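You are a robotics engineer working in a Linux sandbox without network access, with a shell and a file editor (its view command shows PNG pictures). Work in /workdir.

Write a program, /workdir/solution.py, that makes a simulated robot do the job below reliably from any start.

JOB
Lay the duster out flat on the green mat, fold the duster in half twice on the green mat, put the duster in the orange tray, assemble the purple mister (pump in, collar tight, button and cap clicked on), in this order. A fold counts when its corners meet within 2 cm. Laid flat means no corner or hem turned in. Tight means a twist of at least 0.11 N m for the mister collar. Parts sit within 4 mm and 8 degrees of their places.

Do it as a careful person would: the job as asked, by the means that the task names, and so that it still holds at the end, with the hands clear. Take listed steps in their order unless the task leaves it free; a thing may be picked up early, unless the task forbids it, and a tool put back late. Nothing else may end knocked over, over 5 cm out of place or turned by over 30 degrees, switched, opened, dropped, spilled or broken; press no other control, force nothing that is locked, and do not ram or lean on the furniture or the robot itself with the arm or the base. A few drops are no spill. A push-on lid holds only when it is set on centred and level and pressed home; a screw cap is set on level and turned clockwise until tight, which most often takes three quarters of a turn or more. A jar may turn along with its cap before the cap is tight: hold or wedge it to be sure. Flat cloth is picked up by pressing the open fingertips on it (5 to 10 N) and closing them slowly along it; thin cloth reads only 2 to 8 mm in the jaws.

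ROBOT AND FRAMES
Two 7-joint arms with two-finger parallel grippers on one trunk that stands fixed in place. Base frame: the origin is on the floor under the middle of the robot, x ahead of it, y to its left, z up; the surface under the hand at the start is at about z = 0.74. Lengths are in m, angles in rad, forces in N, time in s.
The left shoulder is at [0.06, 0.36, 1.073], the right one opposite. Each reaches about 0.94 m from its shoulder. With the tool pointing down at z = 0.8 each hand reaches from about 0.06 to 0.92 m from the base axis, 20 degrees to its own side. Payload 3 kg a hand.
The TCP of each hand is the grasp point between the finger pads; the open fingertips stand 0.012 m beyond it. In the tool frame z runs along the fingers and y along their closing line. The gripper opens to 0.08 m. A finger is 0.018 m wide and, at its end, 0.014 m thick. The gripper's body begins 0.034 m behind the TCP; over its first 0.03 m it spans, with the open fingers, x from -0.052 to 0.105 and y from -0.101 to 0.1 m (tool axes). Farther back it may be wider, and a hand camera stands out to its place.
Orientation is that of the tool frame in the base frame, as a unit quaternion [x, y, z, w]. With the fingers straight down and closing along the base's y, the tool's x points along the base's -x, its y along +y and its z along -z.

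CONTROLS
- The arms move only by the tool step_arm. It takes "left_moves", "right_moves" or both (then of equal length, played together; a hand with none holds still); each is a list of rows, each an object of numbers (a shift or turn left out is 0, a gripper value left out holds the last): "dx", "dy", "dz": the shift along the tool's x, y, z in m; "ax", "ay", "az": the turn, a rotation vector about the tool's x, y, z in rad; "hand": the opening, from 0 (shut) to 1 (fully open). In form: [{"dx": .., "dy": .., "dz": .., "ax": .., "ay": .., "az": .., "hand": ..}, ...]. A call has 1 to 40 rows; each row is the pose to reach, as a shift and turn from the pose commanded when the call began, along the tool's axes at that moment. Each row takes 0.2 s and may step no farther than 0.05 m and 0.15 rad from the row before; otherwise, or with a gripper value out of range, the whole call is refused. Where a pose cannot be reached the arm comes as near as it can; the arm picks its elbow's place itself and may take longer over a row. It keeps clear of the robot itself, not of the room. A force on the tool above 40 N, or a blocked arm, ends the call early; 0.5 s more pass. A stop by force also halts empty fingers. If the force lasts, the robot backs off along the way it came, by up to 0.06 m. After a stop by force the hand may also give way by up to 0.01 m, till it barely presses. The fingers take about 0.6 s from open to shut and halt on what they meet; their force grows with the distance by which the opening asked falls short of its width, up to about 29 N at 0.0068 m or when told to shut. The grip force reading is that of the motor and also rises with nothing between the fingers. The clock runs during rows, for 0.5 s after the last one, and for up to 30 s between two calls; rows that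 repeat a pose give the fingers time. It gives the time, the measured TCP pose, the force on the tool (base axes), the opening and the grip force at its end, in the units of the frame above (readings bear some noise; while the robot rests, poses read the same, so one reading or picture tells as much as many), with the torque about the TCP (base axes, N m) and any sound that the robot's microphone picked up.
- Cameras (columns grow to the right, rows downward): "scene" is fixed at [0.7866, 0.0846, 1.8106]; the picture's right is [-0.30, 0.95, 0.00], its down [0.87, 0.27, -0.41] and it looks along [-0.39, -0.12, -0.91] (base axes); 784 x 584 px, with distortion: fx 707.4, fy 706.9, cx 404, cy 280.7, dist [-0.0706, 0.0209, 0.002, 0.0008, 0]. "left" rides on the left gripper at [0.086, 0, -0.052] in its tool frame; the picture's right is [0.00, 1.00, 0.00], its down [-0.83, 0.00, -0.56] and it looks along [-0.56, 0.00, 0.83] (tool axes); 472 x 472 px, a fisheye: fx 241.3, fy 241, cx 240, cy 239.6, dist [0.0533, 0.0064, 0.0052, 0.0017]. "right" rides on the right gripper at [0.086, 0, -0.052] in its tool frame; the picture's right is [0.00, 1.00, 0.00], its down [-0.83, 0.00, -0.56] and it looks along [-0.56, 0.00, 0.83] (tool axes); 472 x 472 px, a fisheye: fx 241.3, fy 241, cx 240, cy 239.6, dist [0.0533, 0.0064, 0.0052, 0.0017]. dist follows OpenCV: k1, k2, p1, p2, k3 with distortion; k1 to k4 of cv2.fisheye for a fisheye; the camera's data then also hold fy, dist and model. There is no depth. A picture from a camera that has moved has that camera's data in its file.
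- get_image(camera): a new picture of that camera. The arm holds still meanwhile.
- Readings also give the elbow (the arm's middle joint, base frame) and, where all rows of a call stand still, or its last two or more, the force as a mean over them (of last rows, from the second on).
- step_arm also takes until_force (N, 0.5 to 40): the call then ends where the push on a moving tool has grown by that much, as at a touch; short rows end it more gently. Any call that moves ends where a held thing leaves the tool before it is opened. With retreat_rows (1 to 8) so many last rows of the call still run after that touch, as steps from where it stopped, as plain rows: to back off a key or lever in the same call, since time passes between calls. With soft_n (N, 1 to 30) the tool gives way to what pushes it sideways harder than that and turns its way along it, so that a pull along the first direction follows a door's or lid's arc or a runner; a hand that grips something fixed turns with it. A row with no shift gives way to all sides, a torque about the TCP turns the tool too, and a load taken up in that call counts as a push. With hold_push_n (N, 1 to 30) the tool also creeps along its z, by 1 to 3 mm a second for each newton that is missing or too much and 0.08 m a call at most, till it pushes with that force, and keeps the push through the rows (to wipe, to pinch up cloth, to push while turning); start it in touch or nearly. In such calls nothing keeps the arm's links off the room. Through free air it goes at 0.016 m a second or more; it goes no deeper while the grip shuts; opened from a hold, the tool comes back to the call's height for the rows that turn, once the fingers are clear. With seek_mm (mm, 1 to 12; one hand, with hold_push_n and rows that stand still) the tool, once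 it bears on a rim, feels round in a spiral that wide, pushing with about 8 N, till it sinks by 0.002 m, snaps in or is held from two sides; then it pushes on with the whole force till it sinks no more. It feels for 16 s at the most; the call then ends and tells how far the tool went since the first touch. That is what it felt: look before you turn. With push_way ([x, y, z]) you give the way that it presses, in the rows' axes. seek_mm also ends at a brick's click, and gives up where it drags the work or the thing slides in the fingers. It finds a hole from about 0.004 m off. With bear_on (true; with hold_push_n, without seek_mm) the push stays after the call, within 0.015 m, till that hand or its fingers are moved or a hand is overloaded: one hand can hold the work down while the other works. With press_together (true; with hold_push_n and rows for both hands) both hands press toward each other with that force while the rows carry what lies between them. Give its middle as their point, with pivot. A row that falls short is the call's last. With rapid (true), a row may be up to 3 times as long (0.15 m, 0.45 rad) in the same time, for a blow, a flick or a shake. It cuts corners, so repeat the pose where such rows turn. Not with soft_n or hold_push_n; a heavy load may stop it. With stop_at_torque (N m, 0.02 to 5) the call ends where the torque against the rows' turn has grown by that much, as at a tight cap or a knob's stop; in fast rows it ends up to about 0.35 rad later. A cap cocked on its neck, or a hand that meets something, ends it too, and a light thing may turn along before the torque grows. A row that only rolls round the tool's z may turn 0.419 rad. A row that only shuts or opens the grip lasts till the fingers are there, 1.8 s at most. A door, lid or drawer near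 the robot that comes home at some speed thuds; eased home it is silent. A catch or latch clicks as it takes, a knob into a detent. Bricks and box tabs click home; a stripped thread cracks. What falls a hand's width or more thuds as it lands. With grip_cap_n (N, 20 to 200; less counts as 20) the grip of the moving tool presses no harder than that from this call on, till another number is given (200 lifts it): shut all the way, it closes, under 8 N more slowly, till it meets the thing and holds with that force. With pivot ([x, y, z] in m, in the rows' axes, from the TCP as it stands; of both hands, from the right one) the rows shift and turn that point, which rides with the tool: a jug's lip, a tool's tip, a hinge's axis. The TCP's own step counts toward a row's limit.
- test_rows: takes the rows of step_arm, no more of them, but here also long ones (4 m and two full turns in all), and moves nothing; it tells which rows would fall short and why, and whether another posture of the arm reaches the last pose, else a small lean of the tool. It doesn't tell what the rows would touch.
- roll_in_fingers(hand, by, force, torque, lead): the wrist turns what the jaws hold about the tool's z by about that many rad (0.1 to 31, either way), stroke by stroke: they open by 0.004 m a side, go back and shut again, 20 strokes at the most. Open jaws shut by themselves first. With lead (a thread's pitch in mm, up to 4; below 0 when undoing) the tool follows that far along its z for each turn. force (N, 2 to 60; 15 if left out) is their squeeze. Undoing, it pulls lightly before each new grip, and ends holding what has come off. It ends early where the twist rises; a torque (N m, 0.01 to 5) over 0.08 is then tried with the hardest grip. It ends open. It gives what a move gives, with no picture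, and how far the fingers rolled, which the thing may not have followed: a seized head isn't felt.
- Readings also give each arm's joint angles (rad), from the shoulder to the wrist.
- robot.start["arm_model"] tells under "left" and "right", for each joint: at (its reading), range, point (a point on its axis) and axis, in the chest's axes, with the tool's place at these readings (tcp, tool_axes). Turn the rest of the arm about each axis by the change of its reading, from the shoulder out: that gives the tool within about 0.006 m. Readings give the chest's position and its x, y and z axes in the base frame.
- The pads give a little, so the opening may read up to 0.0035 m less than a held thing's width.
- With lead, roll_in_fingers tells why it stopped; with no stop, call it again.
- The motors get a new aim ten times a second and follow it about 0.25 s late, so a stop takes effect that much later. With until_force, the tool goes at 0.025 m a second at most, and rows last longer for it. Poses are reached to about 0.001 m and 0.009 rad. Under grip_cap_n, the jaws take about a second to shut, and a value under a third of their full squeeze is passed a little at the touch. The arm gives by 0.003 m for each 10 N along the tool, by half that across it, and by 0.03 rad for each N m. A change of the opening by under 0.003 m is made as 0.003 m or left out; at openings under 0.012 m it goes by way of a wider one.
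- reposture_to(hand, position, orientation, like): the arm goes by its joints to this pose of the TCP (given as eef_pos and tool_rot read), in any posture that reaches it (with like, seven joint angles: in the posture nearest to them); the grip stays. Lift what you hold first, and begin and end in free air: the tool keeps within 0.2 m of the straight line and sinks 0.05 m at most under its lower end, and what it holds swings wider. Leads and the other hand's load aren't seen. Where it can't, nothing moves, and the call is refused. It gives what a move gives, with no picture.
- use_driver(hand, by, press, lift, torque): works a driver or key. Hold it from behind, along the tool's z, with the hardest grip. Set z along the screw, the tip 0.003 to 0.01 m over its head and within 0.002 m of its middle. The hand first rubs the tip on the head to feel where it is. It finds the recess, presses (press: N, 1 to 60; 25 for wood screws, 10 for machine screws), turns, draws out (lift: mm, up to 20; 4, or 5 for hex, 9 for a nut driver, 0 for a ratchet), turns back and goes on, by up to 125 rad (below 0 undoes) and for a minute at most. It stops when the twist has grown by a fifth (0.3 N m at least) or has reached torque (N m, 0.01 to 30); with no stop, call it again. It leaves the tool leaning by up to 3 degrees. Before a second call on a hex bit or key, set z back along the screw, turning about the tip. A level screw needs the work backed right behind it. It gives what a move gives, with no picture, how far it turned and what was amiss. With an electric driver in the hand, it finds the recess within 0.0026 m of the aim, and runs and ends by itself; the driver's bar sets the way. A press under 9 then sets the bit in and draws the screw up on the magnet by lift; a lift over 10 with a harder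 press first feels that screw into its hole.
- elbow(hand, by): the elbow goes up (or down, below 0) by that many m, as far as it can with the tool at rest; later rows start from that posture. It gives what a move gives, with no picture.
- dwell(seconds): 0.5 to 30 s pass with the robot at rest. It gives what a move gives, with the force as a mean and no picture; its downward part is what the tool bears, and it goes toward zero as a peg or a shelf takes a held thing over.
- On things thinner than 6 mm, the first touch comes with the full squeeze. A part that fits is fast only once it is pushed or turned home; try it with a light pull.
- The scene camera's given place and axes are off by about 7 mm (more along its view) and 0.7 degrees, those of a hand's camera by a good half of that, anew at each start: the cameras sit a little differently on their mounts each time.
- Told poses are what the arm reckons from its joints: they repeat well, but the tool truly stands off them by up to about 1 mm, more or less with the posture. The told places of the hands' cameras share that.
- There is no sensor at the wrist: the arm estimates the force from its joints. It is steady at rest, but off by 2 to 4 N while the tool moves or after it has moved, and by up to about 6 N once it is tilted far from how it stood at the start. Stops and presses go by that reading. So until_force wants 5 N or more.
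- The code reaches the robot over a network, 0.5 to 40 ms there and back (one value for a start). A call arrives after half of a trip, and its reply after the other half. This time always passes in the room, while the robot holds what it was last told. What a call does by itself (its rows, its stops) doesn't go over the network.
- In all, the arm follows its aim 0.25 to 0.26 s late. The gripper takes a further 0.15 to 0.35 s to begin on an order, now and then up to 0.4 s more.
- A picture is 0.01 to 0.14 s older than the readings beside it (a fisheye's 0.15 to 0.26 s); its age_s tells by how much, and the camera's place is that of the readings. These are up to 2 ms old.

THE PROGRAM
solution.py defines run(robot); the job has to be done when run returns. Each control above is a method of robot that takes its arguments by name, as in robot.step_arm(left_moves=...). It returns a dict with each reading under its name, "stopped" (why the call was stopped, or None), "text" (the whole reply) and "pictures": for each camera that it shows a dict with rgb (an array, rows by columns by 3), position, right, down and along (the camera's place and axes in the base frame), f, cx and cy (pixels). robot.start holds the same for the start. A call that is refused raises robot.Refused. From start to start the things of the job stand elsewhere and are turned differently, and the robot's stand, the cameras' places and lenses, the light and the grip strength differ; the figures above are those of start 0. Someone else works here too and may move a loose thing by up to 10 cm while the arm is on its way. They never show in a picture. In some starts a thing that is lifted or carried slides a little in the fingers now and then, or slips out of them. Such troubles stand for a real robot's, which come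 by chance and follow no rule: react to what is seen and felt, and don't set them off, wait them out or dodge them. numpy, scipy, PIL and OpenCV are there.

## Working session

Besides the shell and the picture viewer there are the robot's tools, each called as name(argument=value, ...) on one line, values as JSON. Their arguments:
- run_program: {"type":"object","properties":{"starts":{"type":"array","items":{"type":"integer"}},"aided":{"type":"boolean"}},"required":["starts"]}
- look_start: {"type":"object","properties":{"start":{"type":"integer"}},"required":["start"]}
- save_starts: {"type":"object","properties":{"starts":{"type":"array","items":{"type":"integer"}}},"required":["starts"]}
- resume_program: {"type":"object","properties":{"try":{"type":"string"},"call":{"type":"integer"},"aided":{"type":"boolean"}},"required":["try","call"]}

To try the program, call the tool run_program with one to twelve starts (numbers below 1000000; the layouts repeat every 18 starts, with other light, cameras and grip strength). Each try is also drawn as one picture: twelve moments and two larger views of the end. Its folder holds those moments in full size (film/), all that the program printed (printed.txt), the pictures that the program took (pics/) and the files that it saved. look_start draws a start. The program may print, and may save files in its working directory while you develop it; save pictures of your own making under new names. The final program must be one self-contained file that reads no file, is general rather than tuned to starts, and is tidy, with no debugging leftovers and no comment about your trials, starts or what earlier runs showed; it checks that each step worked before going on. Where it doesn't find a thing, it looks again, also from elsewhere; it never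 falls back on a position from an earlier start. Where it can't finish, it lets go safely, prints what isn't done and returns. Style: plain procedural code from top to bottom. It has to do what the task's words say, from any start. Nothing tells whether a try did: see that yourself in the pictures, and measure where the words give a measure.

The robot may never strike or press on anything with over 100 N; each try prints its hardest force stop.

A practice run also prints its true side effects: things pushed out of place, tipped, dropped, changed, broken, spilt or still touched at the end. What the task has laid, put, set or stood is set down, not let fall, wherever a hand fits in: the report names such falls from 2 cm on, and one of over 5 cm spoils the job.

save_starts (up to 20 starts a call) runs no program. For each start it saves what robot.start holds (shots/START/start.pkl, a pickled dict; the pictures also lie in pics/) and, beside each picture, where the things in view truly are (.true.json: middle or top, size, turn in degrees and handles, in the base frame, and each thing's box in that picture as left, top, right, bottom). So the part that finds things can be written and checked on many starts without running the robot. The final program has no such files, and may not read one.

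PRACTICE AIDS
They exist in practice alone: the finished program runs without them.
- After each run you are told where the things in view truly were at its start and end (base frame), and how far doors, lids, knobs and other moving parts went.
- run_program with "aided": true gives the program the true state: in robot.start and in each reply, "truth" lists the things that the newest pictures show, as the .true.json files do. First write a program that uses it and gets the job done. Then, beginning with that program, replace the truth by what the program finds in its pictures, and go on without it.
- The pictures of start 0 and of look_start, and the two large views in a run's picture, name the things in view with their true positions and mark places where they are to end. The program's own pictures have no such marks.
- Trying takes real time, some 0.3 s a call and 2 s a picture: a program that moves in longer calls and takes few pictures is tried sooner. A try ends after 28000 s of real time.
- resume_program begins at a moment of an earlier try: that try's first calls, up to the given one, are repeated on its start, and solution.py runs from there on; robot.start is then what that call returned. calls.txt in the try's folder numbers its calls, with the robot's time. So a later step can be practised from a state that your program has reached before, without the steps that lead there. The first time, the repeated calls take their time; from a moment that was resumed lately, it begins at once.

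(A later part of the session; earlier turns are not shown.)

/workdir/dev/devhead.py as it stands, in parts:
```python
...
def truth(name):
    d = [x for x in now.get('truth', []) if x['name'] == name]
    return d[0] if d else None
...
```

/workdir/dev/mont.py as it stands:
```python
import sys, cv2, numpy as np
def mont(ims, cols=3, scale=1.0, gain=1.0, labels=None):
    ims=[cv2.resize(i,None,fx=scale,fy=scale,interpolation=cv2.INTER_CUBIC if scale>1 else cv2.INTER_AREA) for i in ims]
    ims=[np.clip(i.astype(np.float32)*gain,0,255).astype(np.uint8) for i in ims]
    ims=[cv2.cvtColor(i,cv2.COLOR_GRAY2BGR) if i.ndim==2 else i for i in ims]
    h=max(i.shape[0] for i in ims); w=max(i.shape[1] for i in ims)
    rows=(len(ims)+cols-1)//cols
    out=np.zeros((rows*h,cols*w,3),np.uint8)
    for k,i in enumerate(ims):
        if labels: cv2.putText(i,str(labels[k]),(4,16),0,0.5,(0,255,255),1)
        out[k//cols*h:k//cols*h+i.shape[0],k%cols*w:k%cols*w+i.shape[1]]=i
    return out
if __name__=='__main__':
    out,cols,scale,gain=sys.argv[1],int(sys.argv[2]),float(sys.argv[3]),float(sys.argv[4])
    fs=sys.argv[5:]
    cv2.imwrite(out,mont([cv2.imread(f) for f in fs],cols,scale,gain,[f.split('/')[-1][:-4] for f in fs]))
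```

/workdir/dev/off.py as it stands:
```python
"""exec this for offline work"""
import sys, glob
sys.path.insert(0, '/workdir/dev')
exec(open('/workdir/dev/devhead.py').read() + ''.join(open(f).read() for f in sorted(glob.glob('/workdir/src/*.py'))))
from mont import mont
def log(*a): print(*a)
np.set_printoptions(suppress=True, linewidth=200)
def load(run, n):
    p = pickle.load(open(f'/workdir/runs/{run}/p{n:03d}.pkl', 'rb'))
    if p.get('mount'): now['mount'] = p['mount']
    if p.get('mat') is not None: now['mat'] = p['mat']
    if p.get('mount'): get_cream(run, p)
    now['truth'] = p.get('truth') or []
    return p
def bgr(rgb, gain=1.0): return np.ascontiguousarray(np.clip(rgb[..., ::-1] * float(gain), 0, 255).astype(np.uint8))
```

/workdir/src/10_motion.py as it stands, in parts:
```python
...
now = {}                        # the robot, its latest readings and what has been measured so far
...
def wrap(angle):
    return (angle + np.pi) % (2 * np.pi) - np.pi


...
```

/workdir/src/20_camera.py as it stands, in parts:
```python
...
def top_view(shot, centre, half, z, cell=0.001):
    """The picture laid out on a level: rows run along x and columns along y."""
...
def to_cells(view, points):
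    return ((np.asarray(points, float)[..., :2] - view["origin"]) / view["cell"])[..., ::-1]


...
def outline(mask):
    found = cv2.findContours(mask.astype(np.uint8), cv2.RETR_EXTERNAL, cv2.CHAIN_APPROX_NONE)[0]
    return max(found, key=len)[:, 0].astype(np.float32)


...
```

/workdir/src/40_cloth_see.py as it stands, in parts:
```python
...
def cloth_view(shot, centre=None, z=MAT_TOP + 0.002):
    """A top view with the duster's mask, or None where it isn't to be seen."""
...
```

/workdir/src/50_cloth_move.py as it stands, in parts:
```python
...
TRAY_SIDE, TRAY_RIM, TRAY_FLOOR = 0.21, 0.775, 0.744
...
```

```bash
cd /workdir; cat dev/sy.py | head -40; python3 dev/sy.py 095 | cut -c1-1400
```

```text
import sys,glob,re
for d in sorted(glob.glob(f'/workdir/runs/{sys.argv[1]}_start*'),key=lambda d:int(d.split('start')[-1])):
    out=[]
    for l in open(d+'/log.txt'):
        w=l.split()
        if not w: continue
        if w[0]=='LOOK': out.append(f'{w[1]}:{w[7] if len(w)>7 else 0}')
        elif w[0]=='HANG': out.append('H')
        elif w[0]=='TAKEN': out.append('T%d'%(float(w[2])*1000))
        elif w[0]=='APEX': out.append('A' if '[]' not in l[:12] else 'a-')
        elif w[0]=='TAUT': out.append('P')
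        elif w[0]=='TUGGED': out.append(last)
        elif w[0]=='STROKES': last=w[1]; out+=['(none)'] if 'None,' in l else []
        elif w[0]=='MISS': out.append('MISS' if len(w)==1 else 'nopose')
        elif w[0]=='RESULT':
            out.append('\n   '+re.sub(r'\s+',' ',l.strip()[7:]).replace('. ',' ').replace('.]',']')[:170]+'\n     ')
            if w[1]=='duster': break
    print(d.split('/')[-1],' '.join(out))
095_start72 12:0.345 H T2 A P 21:0.713 tug 22:0.923 tug 23:0.977 
   flat 23 call 131 t 178.7 0.96
      P 26:0.515 
   fold1 26 call 154 True [8 8 2 2]
      37:0.278 
   fold2 37 call 185 along [ 15 8 -9 -14] across [ 0 2 -2 -0] z [ 1 5 14 17] xy 29 max 33
      38:0.269 
   even 38 call 196 along [ 4 8 -5 -7] across [-1 4 -3 -1] z [ 1 5 13 16] xy 16 max 20
      
   neat 40 0.0172 along [-5 2 1 2] across [-5 -3 2 7] z [ 6 8 10 27] xy 14 max 25
      
   tray 46 call 238 along [-11 1 5 5] across [-4 -3 3 5] z [ 3 3 2 11] xy 18 max 20
      49:0.219 MISS 50:0.217 H T1 A P 59:0.698 P 62:0.776 tug 63:0.94 drag 64:0.98 
   flat 64 call 408 t 591.8 0.96
      P 67:0.513 
   fold1 67 call 431 True [10 35 35 10]
      78:0.266 
   fold2 78 call 463 along [ 1 -7 8 -2] across [ -4 24 -9 -11] z [17 1 4 6] xy 36 max 36
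      
   tray 85 call 496 along [ 25 -61 21 15] across [-40 114 -38 -36] z [12 9 4 2] xy 177 max 177
      
   duster None call 496 t 716.0 2230
     
095_start73 12:0.255 H T1 A P 21:0.688 MISS 22:0.688 H T2 A P 31:0.365 H T1 a- MISS 38:0.248 H T2 A P 47:0.34 H T2 A P 56:0.719 P 59:0.747 tug 60:0.859 tug 61:0.873 P 64:0.754 tug 65:0.877 tug 66:0.919 drag 67:1.004 
   flat 67 call 471 t 705.1 0.98
      P 70:0.519 
   fold1 70 call 494 True [5 5 2 2]
      81:0.27 
   fold2 81 call 526 along [ 9 5 -6 -8] across [ 2 -1 -1 0] z [ 1 2 13 16] xy 17 max 23
      
   tray 88 call 557 along [ 7 6 -4 -9] across [ 7 3 -3 -6] z [2 2 9 9] xy 21 max 22
      
   duster None call 557 t 821.0 2842
     
095_start74 12:0.231 H T1 A P 21:0.764 tug 22:0.809 tug 23:0.905 tug 24:0.937 drag 25:0.994 P 28:0.798 tug 29:0.946 drag 30:1.007 
   flat 30 call 221 t 318.2 0.99
      P 33:0.535 
   fold1 33 call 244 False [18 18 27 27]
      H T1 A P 42:0.87 tug 43:0.963 drag 44:1.002 P 47:0.782 tug 48:0.914 tug 49:0.887 P 52:0.703 tug 53:0.925 drag 54:1.015 
   flat 54 call 457 t 676.9 1.0
      P 57:0.528 
   fold1 57 call 480 True [23 23 8 8]
      68:0.28 
   fold2 68 call 511 along [-11 7 -3 7] across [-10 19 -6 -4] z [ 9 15 3 3] xy 34 max 35
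      69:0.281 
   even 69 call 522 along [-4 7 -4 1] across [-9 20 -6 -5] z [ 9 14 3 1] xy 31 max 31
      
   neat 71 0.0245 along [-5 6 0 -1] across [-5 11 -5 -1] z [ 2 11 7 9] xy 20 max 22
      
   tray 77 call 562 along [-6 5 -1 2] across [-6 10 -3 -1] z [3 7 5 6] xy 19 max 20
      81:0.038 MISS 85:0.037 MISS 89:0.037 MISS 92:0.191 H T1 A P 101:0.731 
   duster the duster is not laid flat call 797 t 1149.3 3353
     
095_start78 12:0.22 H T2 A P 21:0.655 P 24:0.812 tug 25:0.956 drag 26:0.995 
   flat 26 call 158 t 222.8 0.98
      P 29:0.505 
   fold1 29 call 182 True [ 5 5 48 48]
      40:0.266 
   fold2 40 call 214 along [ 27 29 34 -90] across [-30 -31 -32 93] z [ 1 3 16 15] xy 177 max 177
      H T2 A P 49:0.432 H T2 A P 58:0.259 H T1 a- MISS 65:0.216 H T1 a- MISS 72:0.215 H T1 A P 81:0.366 MISS 82:0.369 H T2 a- MISS 89:0.263 H T1 A P 98:0.428 
   duster the duster is not laid flat call 605 t 924.5 3593
     
095_start79 12:0.28 H T2 A P 21:0.712 P 24:0.758 tug 25:0.869 MISS 26:0.257 H T2 A P 35:0.24 H T8 a- MISS 42:0.28 H T2 A P 51:0.211 H T2 a- MISS 58:0.231 H T2 A P 67:0.582 P 70:0.675 P 73:0.762 tug 74:0.894 tug 75:0.851 P 78:0.768 tug 79:0.961 drag 80:1.004 drag 81:1.008 
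   flat 81 call 581 t 865.4 0.98
      P 84:0.51 
   fold1 84 call 604 True [5 9 9 5]
      95:0.273 
   fold2 95 call 636 along [-5 0 11 -7] across [-1 -1 3 -1] z [ 2 14 6 1] xy 18 max 19
      
   neat 97 0.0258 along [-5 3 8 -5] across [ 1 0 -1 0] z [10 14 4 4] xy 13 max 14
      
   tray 103 call 676 along [-6 1 11 -6] across [ 2 -3 -0 2] z [ 6 11 4 2] xy 17 max 17
      
   duster None call 676 t 1003.5 3660
     
095_start81 12:0.257 H T3 A P 21:0.401 MISS 22:0.365 H T1 A P 31:0.72 P 34:0.755 tug 35:0.931 tug 36:0.93 tug 37:0.927 tug 38:0.916 P 41:0.732 tug 42:0.737 P 45:0.755 tug 46:0.946 drag 47:0.995 P 50:0.733 tug 51:0.759 tug 52:0.827 P 55:0.741 tug 56:0.951 drag 57:1.014 
   flat 57 call 462 t 730.6 0.99
      P 60:0.518 
   fold1 60 call 485 True [ 6 6 13 13]
      71:0.275 
   fold2 71 call 517 along [ 3 7 2 -12] across [ 1 -4 -4 6] z [ 1 1 7 19] xy 22 max 28
      72:0.277 
   even 72 call 528 along [ 0 5 1 -7] across [ 1 -3 -4 5] z [ 1 1 6 17] xy 14 max 21
      
   neat 74 0.0228 along [-5 3 6 -4] across [-2 1 -6 7] z [ 3 1 9 30] xy 16 max 31
      
   tray 80 call 568 along [ -8 9 12 -13] across [ 2 3 -7 1] z [ 4 2 3 33] xy 26 max 40
      83:0.205 H T1 A P 92:0.656 P 95:0.643 P 98:0.598 MISS 99:0.581 H T1 a- MISS 106:0.23 
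   duster the duster is not laid flat call 768 t 1199.0 3471
     
095_start82 12:0.258 H T1 A P 21:0.734 P 24:0.792 tug 25:0.934 drag 26:0.971 H T1 A P 35:0.721 P 38:0.725 tug 39:0.968 drag 40:1.019 
   flat 40 call 263 t 390.4 0.99
      P 43:0.528 
   fold1 43 call 286 True [8 9 9 8]
      54:0.275 
   fold2 54 call 317 along [-8 -0 5 4] across [-0 1 -3 2] z [18 2 3 7] xy 13 max 20
      
   neat 56 0.0172 along [-0 -4 -1 5] across [-4 2 3 -1] z [22 1 1 15] xy 9 max 22
      
   tray 62 call 357 along [ 1 -8 2 4] across [-7 6 5 -4] z [10 2 2 3] xy 16 max 18
      
   duster None call 357 t 519.9 1620
     
095_start84 12:0.246 H T1 a- MISS 19:0.191 H T3 A P 28:0.676 P 31:0.612 P 34:0.707 35:0.666 H T1 a- MISS 42:0.238 H T3 A P 51:0.726 P 54:0.766 tug 55:0.932 drag 56:0.991 P 59:0.746 tug 60:0.929 drag 61:1.006 
   flat 61 call 466 t 713.2 0.99
      P 64:0.507 
   fold1 64 call 489 False [21 7 7 21]
      H T1 A P 73:0.27 H T2 a- MISS 80:0.277 H T1 A P 89:0.708 
   duster the duster is not laid flat call 643 t 982.5 3695
     
095_start86 12:0.244 H T2 A P 21:0.772 P 24:0.763 tug 25:0.908 tug 26:0.959 drag 27:1.014 
   flat 27 call 173 t 261.4 0.99
      P 30:0.53 
   fold1 30 call 196 True [10 10 3 3]
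      41:0.281 
   fold2 41 call 227 along [ -3 14 3 -14] across [-0 3 3 -6] z [19 1 1 1] xy 30 max 30
      
   neat 43 0.0273 along [-9 14 -1 -4] across [-3 0 1 2] z [35 23 10 1] xy 23 max 35
      
   tray 54 call 283 along [ 12 31 28 -73] across [-52 -52 -42 145] z [29 13 5 2] xy 223 max 223
      62:0.073 MISS 70:0.073 MISS 73:0.287 MISS 74:0.283 H T2 A P 83:0.232 H T3 a- MISS 90:0.259 H T2 A P 99:0.542 P 102:0.645 P 105:0.723 P 108:0.717 tug 109:0.914 drag 110:0.955 tug 111:0.969 tug 112:0.984 
   duster the duster is not laid flat call 694 t 1059.7 3326
     
095_start87 12:0.269 H T2 A P 21:0.671 P 24:0.72 P 27:0.74 tug 28:0.932 drag 29:1.019 
   flat 29 call 179 t 262.6 0.98
      P 32:0.516 
   fold1 32 call 202 True [ 6 6 28 28]
      43:0.271 
   fold2 43 call 233 along [ 4 6 0 -10] across [-1 -3 -8 12] z [ 1 4 16 19] xy 22 max 26
      H T0 MISS 47:0.205 H T2 A P 56:0.464 H T2 A P 65:0.389 H T1 MISS 69:0.24 H T2 A P 78:0.693 P 81:0.684 P 84:0.734 tug 85:0.945 drag 86:1.012 
   flat 86 call 546 t 851.1 0.98
      P 89:0.526 
   fold1 89 call 569 True [10 10 21 21]
      100:0.272 
   fold2 100 call 600 along [ 5 -1 4 -8] across [-2 -2 -4 8] z [10 19 5 5] xy 17 max 18
      
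   tray 107 call 631 along [ 6 5 -7 -3] across [-3 -3 -4 9] z [ 6 18 2 7] xy 15 max 20
      
   duster None call 631 t 964.3 3265
     
095_start88 12:0.282 H T2 A P 21:0.7 P 24:0.777 tug 25:0.848 tug 26:0.956 drag 27:1.015 
   flat 27 call 182 t 255.2 1.0
      P 28:0.194 
   fold1 28 call 209 False [57 57 33 33]
      H T3 MISS 32:0.194 H T2 A P 41:0.235 H T1 a- MISS 48:0.223 H T2 A P 57:0.685 P 60:0.695 P 63:0.733 tug 64:0.873 tug 65:0.879 P 68:0.743 tug 69:0.929 tug 70:0.933 tug 71:0.911 P 74:0.729 tug 75:0.891 tug 76:0.943 drag 77:1.016 
   flat 77 call 632 t 969.8 1.0
      P 80:0.517 
   fold1 80 call 667 True [12 12 5 5]
      91:0.278 
   fold2 91 call 698 along [-0 1 1 -1] across [-3 -3 5 1] z [6 1 2 1] xy 9 max 9
      
   neat 93 0.0199 along [ 6 -5 -1 0] across [-2 -5 7 0] z [16 4 7 2] xy 12 max 17
      
   tray 99 call 741 along [ 5 -7 -5 6] across [-8 -8 6 10] z [9 2 6 2] xy 21 max 21
      
   duster None call 741 t 1111.5 3745
     
095_start89 12:0.272 H T2 A P 21:0.651 MISS 22:0.262 H T2 A P 31:0.618 H T2 A P 40:0.511 H T2 A P 49:0.436 H T0 MISS 53:0.195 H T2 A P 62:0.614 P 65:0.703 H T0 MISS 69:0.228 H T3 A P 78:0.313 H T2 a- MISS 85:0.173 MISS 89:0.171 
   duster the duster is not laid flat call 569 t 877.6 3560
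     
```

```bash
cd /workdir; for k in 72 73 74 79 81 82 86 87 88; do echo == $k; grep -h "^TNECK\|^DRAWN\|^LETGO\|^PRESSED\|^INTRAY\|^RESULT tray\|^RESULT neat\|^RESULT mister\|^RESULT ERROR" runs/095_start$k/log.txt | sed 's/  */ /g; s/\. / /g; s/\.\]/]/g' | cut -c1-150; done; cat dev/tops.py; cat dev/raw.py
```

```text
== 72
RESULT neat 40 0.0172 along [-5 2 1 2] across [-5 -3 2 7] z [ 6 8 10 27] xy 14 max 25
TNECK 41 0.0048 along [ 3 4 -1 -6] across [-3 -1 -1 5] z [ 7 7 11 36] xy 13 max 32
DRAWN 44 0.0045 along [-1 1 -1 2] across [-5 -5 -1 10] z [16 16 20 44] xy 16 max 32
LETGO 45 along [-8 -1 4 4] across [-4 -3 2 5] z [ 5 5 10 23] xy 15 max 23
PRESSED 0.7618 [-0.7, 0.4, 2.9]
RESULT tray 46 call 238 along [-11 1 5 5] across [-4 -3 3 5] z [ 3 3 2 11] xy 18 max 20
INTRAY -0.029 0.183 0.979
TNECK 80 0.0045 along [ 10 -29 12 7] across [-1 4 -1 -2] z [28 1 10 13] xy 41 max 47
DRAWN 83 0.0042 along [ 23 -71 26 22] across [-37 106 -36 -33] z [37 9 18 22] xy 172 max 173
LETGO 84 along [ 23 -63 20 19] across [-39 114 -39 -35] z [25 9 8 11] xy 176 max 176
PRESSED 0.7625 [0.2, -0.6, 5.3]
RESULT tray 85 call 496 along [ 25 -61 21 15] across [-40 114 -38 -36] z [12 9 4 2] xy 177 max 177
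INTRAY -0.011 0.19 0.956
RESULT mister None call 868 t 1209.9 3168
== 73
TNECK 83 0.0043 along [ 3 2 -2 -3] across [ 1 0 -0 -1] z [ 8 10 14 19] xy 7 max 13
DRAWN 86 0.0043 along [ 3 2 -1 -3] across [-1 -1 1 2] z [15 18 22 27] xy 7 max 14
LETGO 87 along [ 5 4 -3 -6] across [ 4 3 -3 -4] z [ 3 4 11 11] xy 13 max 16
PRESSED 0.7622 [-2.4, 0.3, 1.8]
RESULT tray 88 call 557 along [ 7 6 -4 -9] across [ 7 3 -3 -6] z [2 2 9 9] xy 21 max 22
INTRAY -0.007 0.194 0.958
== 74
RESULT neat 71 0.0245 along [-5 6 0 -1] across [-5 11 -5 -1] z [ 2 11 7 9] xy 20 max 22
TNECK 72 0.0033 along [ 4 -9 4 1] across [-3 6 -1 -1] z [ 7 15 9 12] xy 16 max 17
DRAWN 75 0.0033 along [-0 2 -0 -2] across [-6 13 -5 -2] z [15 14 18 21] xy 19 max 19
LETGO 76 along [-5 5 -1 1] across [-5 10 -3 -1] z [5 9 7 9] xy 19 max 19
PRESSED 0.7615 [1.1, 1.1, 0.7]
RESULT tray 77 call 562 along [-6 5 -1 2] across [-6 10 -3 -1] z [3 7 5 6] xy 19 max 20
INTRAY 0.009 0.245 0.981
== 79
RESULT neat 97 0.0258 along [-5 3 8 -5] across [ 1 0 -1 0] z [10 14 4 4] xy 13 max 14
TNECK 98 0.0039 along [-7 2 10 -5] across [-0 -0 1 -1] z [18 20 10 12] xy 17 max 19
DRAWN 101 0.0035 along [-5 1 7 -4] across [ 5 -2 -6 4] z [26 28 19 20] xy 16 max 17
LETGO 102 along [-6 3 9 -6] across [ 2 -2 -2 2] z [11 16 10 4] xy 15 max 16
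PRESSED 0.7622 [-1.0, 1.0, 0.7]
RESULT tray 103 call 676 along [-6 1 11 -6] across [ 2 -3 -0 2] z [ 6 11 4 2] xy 17 max 17
INTRAY -0.007 0.247 0.989
== 81
RESULT neat 74 0.0228 along [-5 3 6 -4] across [-2 1 -6 7] z [ 3 1 9 30] xy 16 max 31
TNECK 75 0.0051 along [ -1 2 10 -11] across [-2 -2 1 4] z [ 6 1 7 41] xy 21 max 42
DRAWN 78 0.0049 along [ 1 4 10 -16] across [ 1 -1 -6 6] z [21 17 23 53] xy 29 max 42
LETGO 79 along [ -5 9 12 -16] across [ 0 3 -8 4] z [ 5 2 7 42] xy 30 max 47
PRESSED 0.7679 [-0.3, -0.9, 1.8]
RESULT tray 80 call 568 along [ -8 9 12 -13] across [ 2 3 -7 1] z [ 4 2 3 33] xy 26 max 40
INTRAY -0.021 0.183 0.977
== 82
RESULT neat 56 0.0172 along [-0 -4 -1 5] across [-4 2 3 -1] z [22 1 1 15] xy 9 max 22
TNECK 57 0.005 along [ 4 -5 -4 5] across [-0 0 -0 0] z [21 1 1 13] xy 9 max 22
DRAWN 60 0.0046 along [ 2 -3 -2 3] across [-3 4 2 -3] z [31 9 11 21] xy 10 max 24
LETGO 61 along [-1 -4 -1 5] across [-6 5 5 -5] z [23 3 4 13] xy 13 max 23
PRESSED 0.7628 [0.3, 1.0, 0.6]
RESULT tray 62 call 357 along [ 1 -8 2 4] across [-7 6 5 -4] z [10 2 2 3] xy 16 max 18
INTRAY -0.005 0.196 0.947
RESULT mister None call 635 t 886.6 2339
== 86
RESULT neat 43 0.0273 along [-9 14 -1 -4] across [-3 0 1 2] z [35 23 10 1] xy 23 max 35
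TNECK 44 0.0044 along [-4 10 -2 -4] across [-8 0 4 4] z [24 19 16 0] xy 16 max 27
DRAWN 47 0.0044 along [ 19 33 28 -80] across [-46 -52 -40 137] z [42 43 37 4] xy 220 max 224
LETGO 48 along [ 7 36 30 -74] across [-50 -50 -42 143] z [36 25 9 2] xy 222 max 223
PRESSED 0.7743 [0.6, 0.6, 1.9]
RESULT tray 54 call 283 along [ 12 31 28 -73] across [-52 -52 -42 145] z [29 13 5 2] xy 223 max 223
== 87
TNECK 102 0.0046 along [ 3 2 6 -11] across [ 1 -1 -1 0] z [12 38 2 10] xy 17 max 36
DRAWN 105 0.0043 along [ 2 3 3 -7] across [-2 -1 -6 9] z [20 47 10 19] xy 18 max 37
LETGO 106 along [ 6 1 -4 -3] across [-1 -2 -3 7] z [20 36 4 17] xy 12 max 32
PRESSED 0.7619 [0.0, -0.6, 3.3]
RESULT tray 107 call 631 along [ 6 5 -7 -3] across [-3 -3 -4 9] z [ 6 18 2 7] xy 15 max 20
INTRAY -0.017 0.196 0.971
== 88
RESULT neat 93 0.0199 along [ 6 -5 -1 0] across [-2 -5 7 0] z [16 4 7 2] xy 12 max 17
TNECK 94 0.0041 along [ 6 2 -6 -3] across [ 6 -3 -2 -1] z [24 5 11 1] xy 15 max 26
DRAWN 97 0.0038 along [ 6 0 -4 -2] across [-1 -3 3 1] z [38 12 19 8] xy 11 max 31
LETGO 98 along [ 2 -1 -3 1] across [-7 -6 6 6] z [33 12 14 2] xy 14 max 34
PRESSED 0.7618 [-0.4, 1.5, 1.2]
RESULT tray 99 call 741 along [ 5 -7 -5 6] across [-8 -8 6 10] z [9 2 6 2] xy 21 max 21
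INTRAY -0.003 0.248 0.978
exec(open('/workdir/dev/off.py').read())
def draw_top(p, half=0.24):
    v=cloth_view(p)
    if v is None: return np.zeros((480,480,3),np.uint8)
    im=bgr(v['rgb'],200/np.percentile(v['rgb'][v['mask']],97))
    cv2.polylines(im,[outline(v['mask']).astype(np.int32)],True,(255,255,255),1)
    d=truth('duster')
    im=np.ascontiguousarray(im[::-1,::-1]); n=im.shape[0]-1
    P=lambda c: tuple(int(n-x) for x in to_cells(v,c))
    if os.environ.get('TIPS'):
        for t in cloth_tips(v):
            for w in ('ahead','behind'): cv2.line(im,P(t['at']),P(t['at']+0.05*t[w]),(0,255,0) if is_corner(t) else (0,140,255) if is_corner(t,1.6) else (255,0,255),2)
        for e in cloth_edges(v):
            if e['length']>0.12: cv2.putText(im,f"{e['length']*1000:.0f}/{e['stray']*1000:.0f}",P((e['tips'][0]['at']+e['tips'][1]['at'])/2+[0,0.04]),0,0.7,(255,255,255),2)
    if d:
        for i,c in enumerate(d['own_corners']):
            q=P(c); cv2.circle(im,q,4,(255,255,0),-1); cv2.putText(im,f'{i}:{(c[2]-0.743)*1000:.0f}',(q[0]+5,q[1]),0,0.6,(0,255,255),2)
    k=int(290-half*1000)
    return im[k:-k,k:-k].copy()
if __name__=='__main__':
    if os.path.exists('/workdir/v/a.png'): os.remove('/workdir/v/a.png')
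    ims=[];lab=[]
    for a in sys.argv[3:]:
        run,ns=a.split(':')
        for n in ns.split(','):
            if os.path.exists(f'/workdir/runs/{run}/p{int(n):03d}.pkl'): ims.append(draw_top(load(run,int(n)))); lab.append(f'{run[9:]}:{n}')
            elif n=='0': ims.append(np.zeros((480,480,3),np.uint8)); lab.append('')
    cv2.imwrite('/workdir/v/a.png',mont(ims,int(sys.argv[1]),float(sys.argv[2]),1,lab))
exec(open('/workdir/dev/off.py').read())
# raw.py cols scale flip run:n,n ...
ims=[];lab=[]
for a in sys.argv[4:]:
    run,ns=a.split(':')
    for n in ns.split(','):
        if not os.path.exists(f'/workdir/runs/{run}/p{int(n):03d}.pkl'): continue
        p=load(run,int(n)); im=bgr(p['rgb'],min(2.0,210/np.percentile(p['rgb'],97)))
        d=truth('duster')
        if d and p['camera']!='scene':
            for i,c in enumerate(d['own_corners']):
                q=project(p,np.array(c)); 
                if np.abs(q).max()<2000: cv2.circle(im,tuple(int(x) for x in q),4,[(255,255,0),(0,255,255),(255,0,0),(0,255,0)][i],-1)
        if sys.argv[3]=='1': im=np.ascontiguousarray(im[::-1,::-1])
        ims.append(im); lab.append(f'{run[9:]}:{n}')
cv2.imwrite('/workdir/v/a.png',mont(ims,int(sys.argv[1]),float(sys.argv[2]),1,lab))
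```

```bash
cd /workdir; cat > dev/tr.py <<'EOF'
exec(open('/workdir/dev/off.py').read())
def log(*a): pass
def tray_of(run,n):
    import re
    last=None
    for l in open(f'/workdir/runs/{run}/log.txt'):
        if l.startswith('TRAYBOX') and int(l.split()[1])<=n: last=l
    t=truth('duster tray') or truth('orange tray')
    xy=np.array([float(x) for x in re.search(r'\[([^\]]*)\]',last).group(1).split()])
    yaw=t['yaw'] if t else -90
    now['tray']=(xy,wrap(4*np.radians(yaw))/4)
CASES=[('72',46),('72',85),('73',88),('74',77),('79',103),('81',80),('82',62),('86',54),('87',107),('88',99)]
if __name__=='__main__':
  ims=[];lab=[]
  for k,n in CASES:
    run='095_start'+k; p=load(run,n); tray_of(run,n)
    v=cloth_view(p,now['tray'][0],TRAY_FLOOR+0.004) or top_view(p,now['tray'][0],0.29,TRAY_FLOOR+0.004)
    im=bgr(v['rgb'],1.2)
    if 'mask' in v: cv2.polylines(im,[outline(v['mask']).astype(np.int32)],True,(255,255,255),1)
    for i,c in enumerate(truth('duster')['own_corners']): cv2.circle(im,tuple(int(x) for x in to_cells(v,c)),3,(255,255,0),-1)
    ims.append(np.ascontiguousarray(im[150:430,150:430][::-1,::-1])); lab.append(f'{k}:{n}')
  cv2.imwrite('/workdir/v/a.png',mont(ims,5,1.3,1,lab))
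EOF
python3 dev/tr.py
```

```text
(no output)
```

View /workdir/v/a.png

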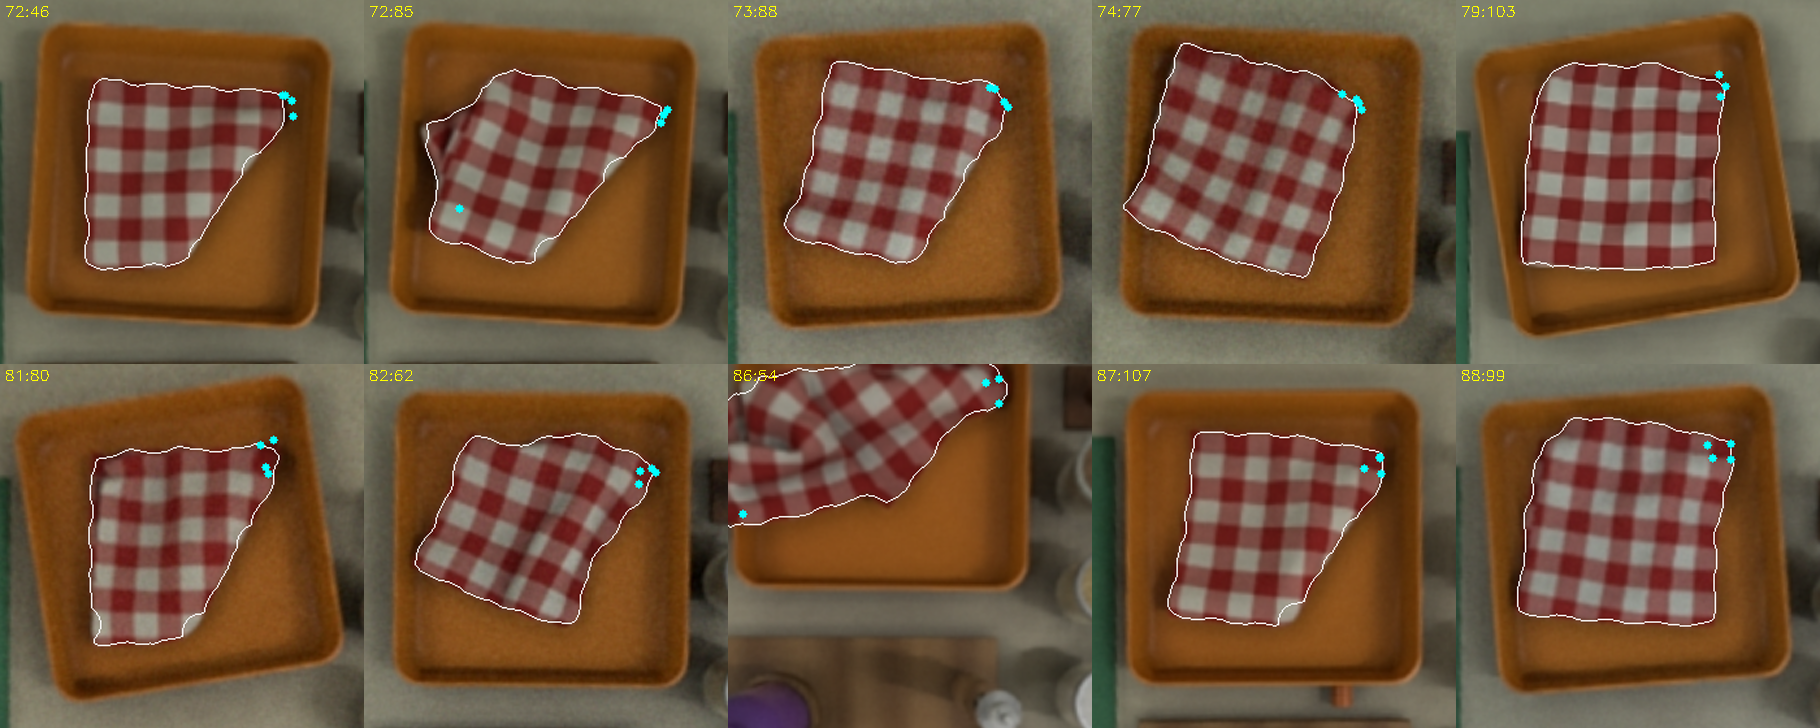

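```bash
cd /workdir; python3 dev/raw.py 5 0.72 0 095_start72:39,41,42,43,44 095_start73:82,83,84,85,86 095_start79:96,98,99,100,101 095_start88:92,94,95,96,97; grep -A14 "^TNECK" runs/095_start73/log.txt | grep "^#" | cut -c1-200;  grep -A14 "^TNECK" runs/095_start79/log.txt | grep "^#" | cut -c1-200
```

```text
#538 t=800.0 (15s)  n9  R [0.6555, -0.2048, 0.7685] [1.71, -0.01, -0.0] F[-3.0, 1.4, 0.4] w0.0043 J[0.3, 0.7, -0.0, 1.9, 0.0, 0.5, -1.5] | stops so far: 12, the hardest at 40 N
#539 image right -> p084
#540 t=801.5 (10s)  n4  R [0.662, -0.2689, 0.7651] [1.8, 0.0, 0.0] F[-0.8, -0.2, 0.8] w0.0043 J[0.2, 0.7, -0.0, 2.0, 0.0, 0.5, -1.7] | stops so far: 12, the hardest at 40 N
#541 image right -> p085
#542 t=803.5 (13s)  n7  R [0.7274, -0.3214, 0.7637] [2.35, -0.0, 0.0] F[-0.8, 1.1, 1.9] w0.0043 J[-0.0, 0.8, 0.1, 1.7, -0.1, 0.6, -2.2] | stops so far: 12, the hardest at 40 N
#543 image right -> p086
#544 t=804.7 (5s)  n1  R [0.7274, -0.321, 0.7633] [2.35, 0.0, 0.0] F[-1.4, -0.2, -0.1] w0.0302 J[-0.0, 0.8, 0.1, 1.7, -0.1, 0.6, -2.2] | stops so far: 12, the hardest at 40 N
#545 t=806.3 (5s)  n2  R [0.7275, -0.3207, 0.8439] [2.35, 0.0, 0.0] F[-1.3, 0.3, 1.0] w0.0302 J[-0.0, 0.7, 0.1, 1.7, -0.1, 0.8, -2.2] | stops so far: 12, the hardest at 40 N
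#546 t=807.5 (1s)  n1  R [0.7275, -0.3207, 0.8438] [2.35, 0.0, 0.0] F[-1.3, 0.4, 0.8] w0.0 J[-0.0, 0.7, 0.1, 1.7, -0.1, 0.8, -2.2] | stops so far: 12, the hardest at 40 N
#547 t=808.6 (1s)  n1  R [0.7275, -0.3207, 0.8438] [2.35, 0.0, 0.0] F[-1.3, 0.5, 0.8] w0.0299 J[-0.0, 0.7, 0.1, 1.7, -0.1, 0.8, -2.2] | stops so far: 12, the hardest at 40 N
#548 image right -> p087
#549 t=809.8 (1s)  n1  R [0.7275, -0.3207, 0.8438] [2.35, 0.0, 0.0] F[-1.3, 0.5, 0.7] w0.0 J[-0.0, 0.7, 0.1, 1.7, -0.1, 0.8, -2.2] | stops so far: 12, the hardest at 40 N
#657 t=981.6 (24s)  n9  R [0.6634, -0.0509, 0.7693] [1.81, 0.01, 0.0] F[-0.8, 1.9, 0.0] w0.0039 J[0.5, 0.8, 0.0, 1.7, -0.0, 0.7, -1.3] | stops so far: 11, the hardest at 40 N
#658 image right -> p099
#659 t=983.0 (17s)  n4  R [0.6765, -0.1132, 0.7652] [1.91, -0.0, -0.0] F[-0.7, 1.6, 0.6] w0.0039 J[0.4, 0.8, 0.0, 1.7, -0.0, 0.6, -1.5] | stops so far: 11, the hardest at 40 N
#660 image right -> p100
#661 t=984.9 (20s)  n7  R [0.7478, -0.1604, 0.7639] [2.45, -0.0, -0.0] F[-0.6, -0.1, -0.4] w0.0035 J[0.2, 0.9, 0.1, 1.4, -0.1, 0.8, -2.1] | stops so far: 11, the hardest at 40 N
#662 image right -> p101
#663 t=986.1 (9s)  n1  R [0.7479, -0.1603, 0.764] [2.46, -0.0, 0.0] F[-0.8, -0.1, -0.3] w0.0296 J[0.2, 0.9, 0.1, 1.4, -0.1, 0.8, -2.1] | stops so far: 11, the hardest at 40 N
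#664 t=987.7 (9s)  n2  R [0.7481, -0.1593, 0.843] [2.46, -0.0, 0.0] F[-0.8, 1.3, 1.5] w0.0296 J[0.2, 0.8, 0.1, 1.5, -0.1, 0.9, -2.1] | stops so far: 11, the hardest at 40 N
#665 t=990.0 (4s)  n1  R [0.7482, -0.1603, 0.8442] [2.46, -0.0, 0.0] F[-1.2, 1.7, 0.9] w0.0 J[0.2, 0.8, 0.1, 1.5, -0.1, 0.9, -2.1] | stops so far: 11, the hardest at 40 N
#666 t=991.1 (1s)  n1  R [0.7482, -0.1603, 0.8442] [2.46, -0.0, 0.0] F[-1.3, 1.7, 0.9] w0.03 J[0.2, 0.8, 0.1, 1.5, -0.1, 0.9, -2.1] | stops so far: 11, the hardest at 40 N
#667 image right -> p102
#668 t=992.4 (2s)  n1  R [0.7482, -0.1603, 0.8442] [2.46, -0.0, 0.0] F[-1.2, 1.7, 0.9] w0.0 J[0.2, 0.8, 0.1, 1.5, -0.1, 0.9, -2.1] | stops so far: 11, the hardest at 40 N
```

View /workdir/v/a.png

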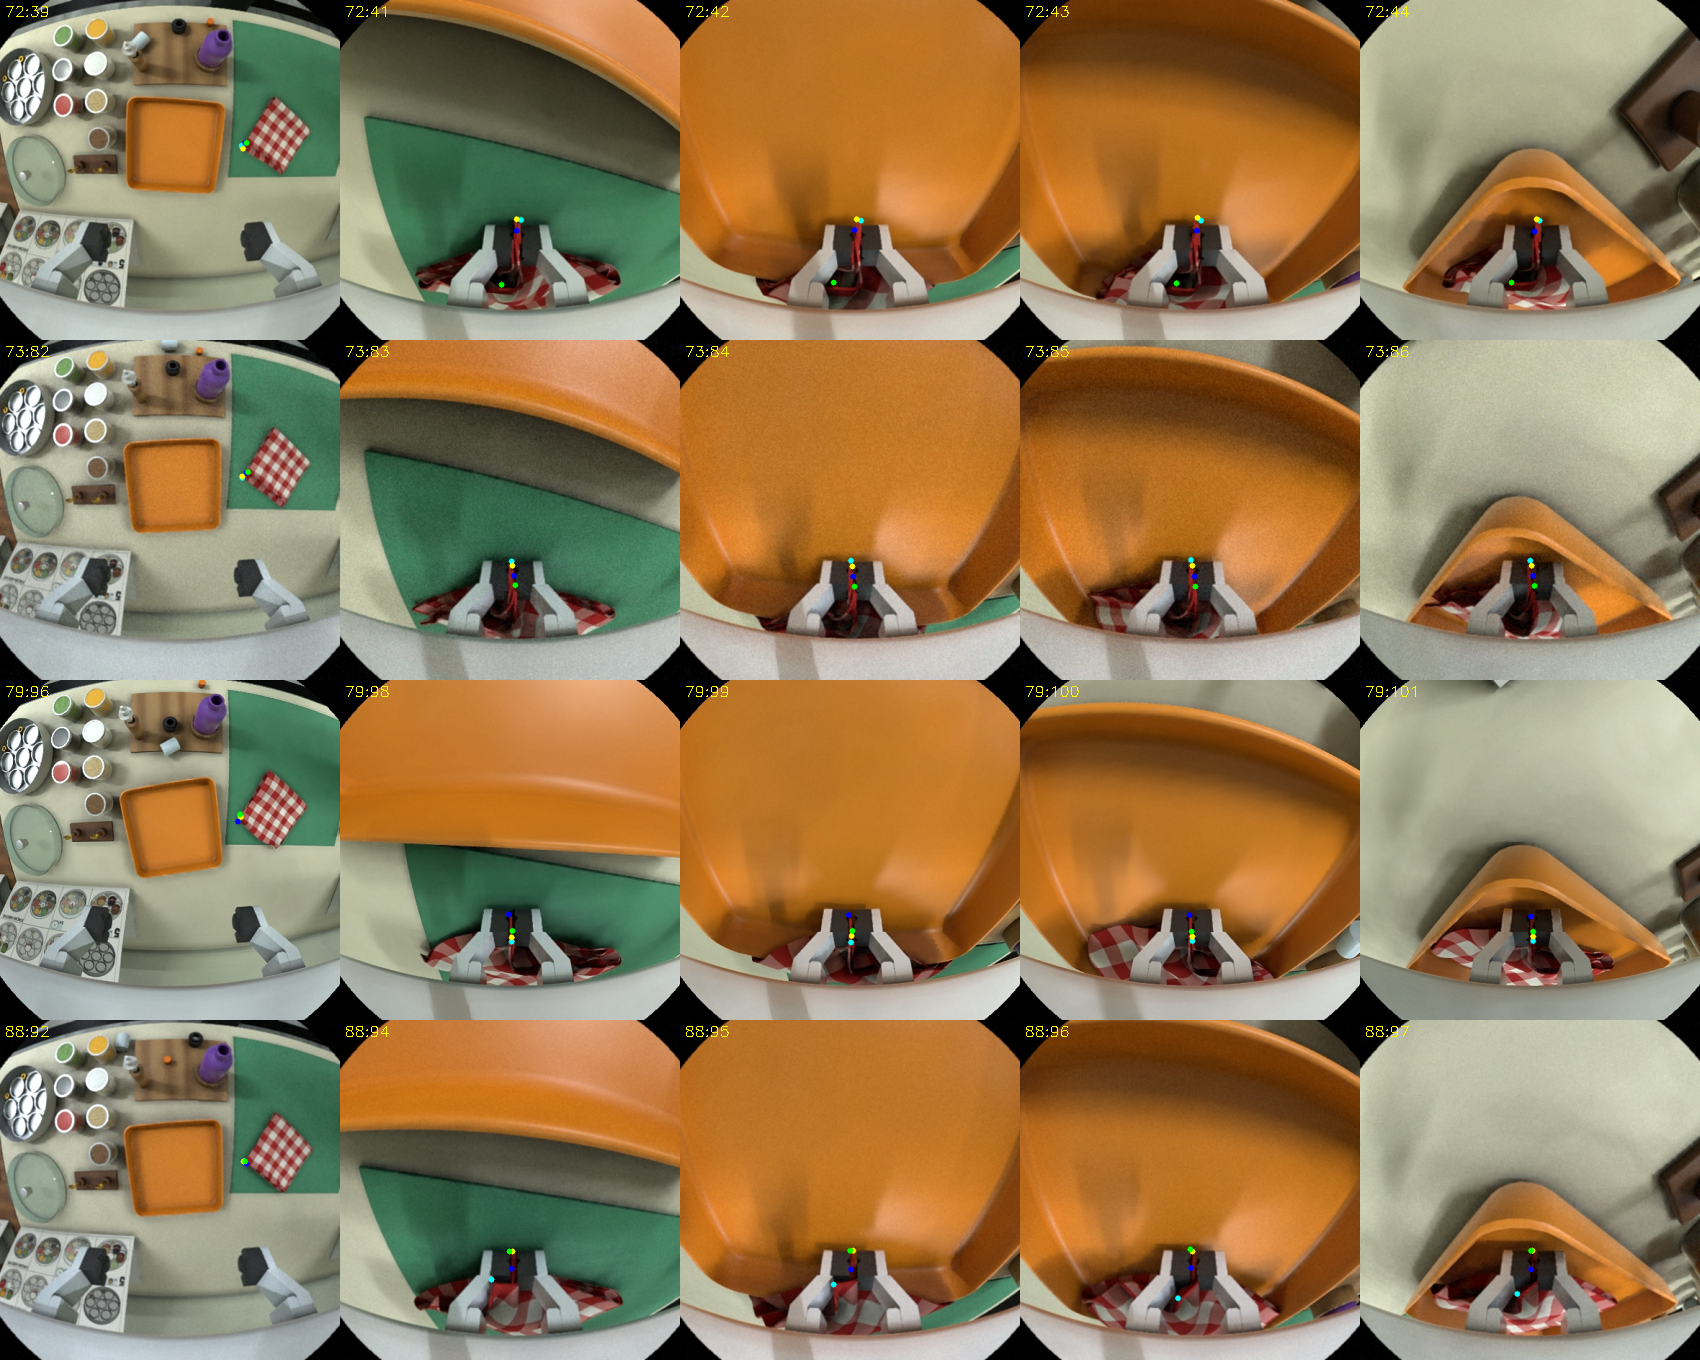

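```bash
cd /workdir; TIPS=1 python3 dev/tops.py 5 0.76 095_start72:26,67 095_start73:70 095_start74:33,57 095_start78:29 095_start79:84 095_start81:60 095_start82:43 095_start84:64 095_start86:30 095_start87:32,89 095_start88:28,80 >/dev/null
```

```text
(no output)
```

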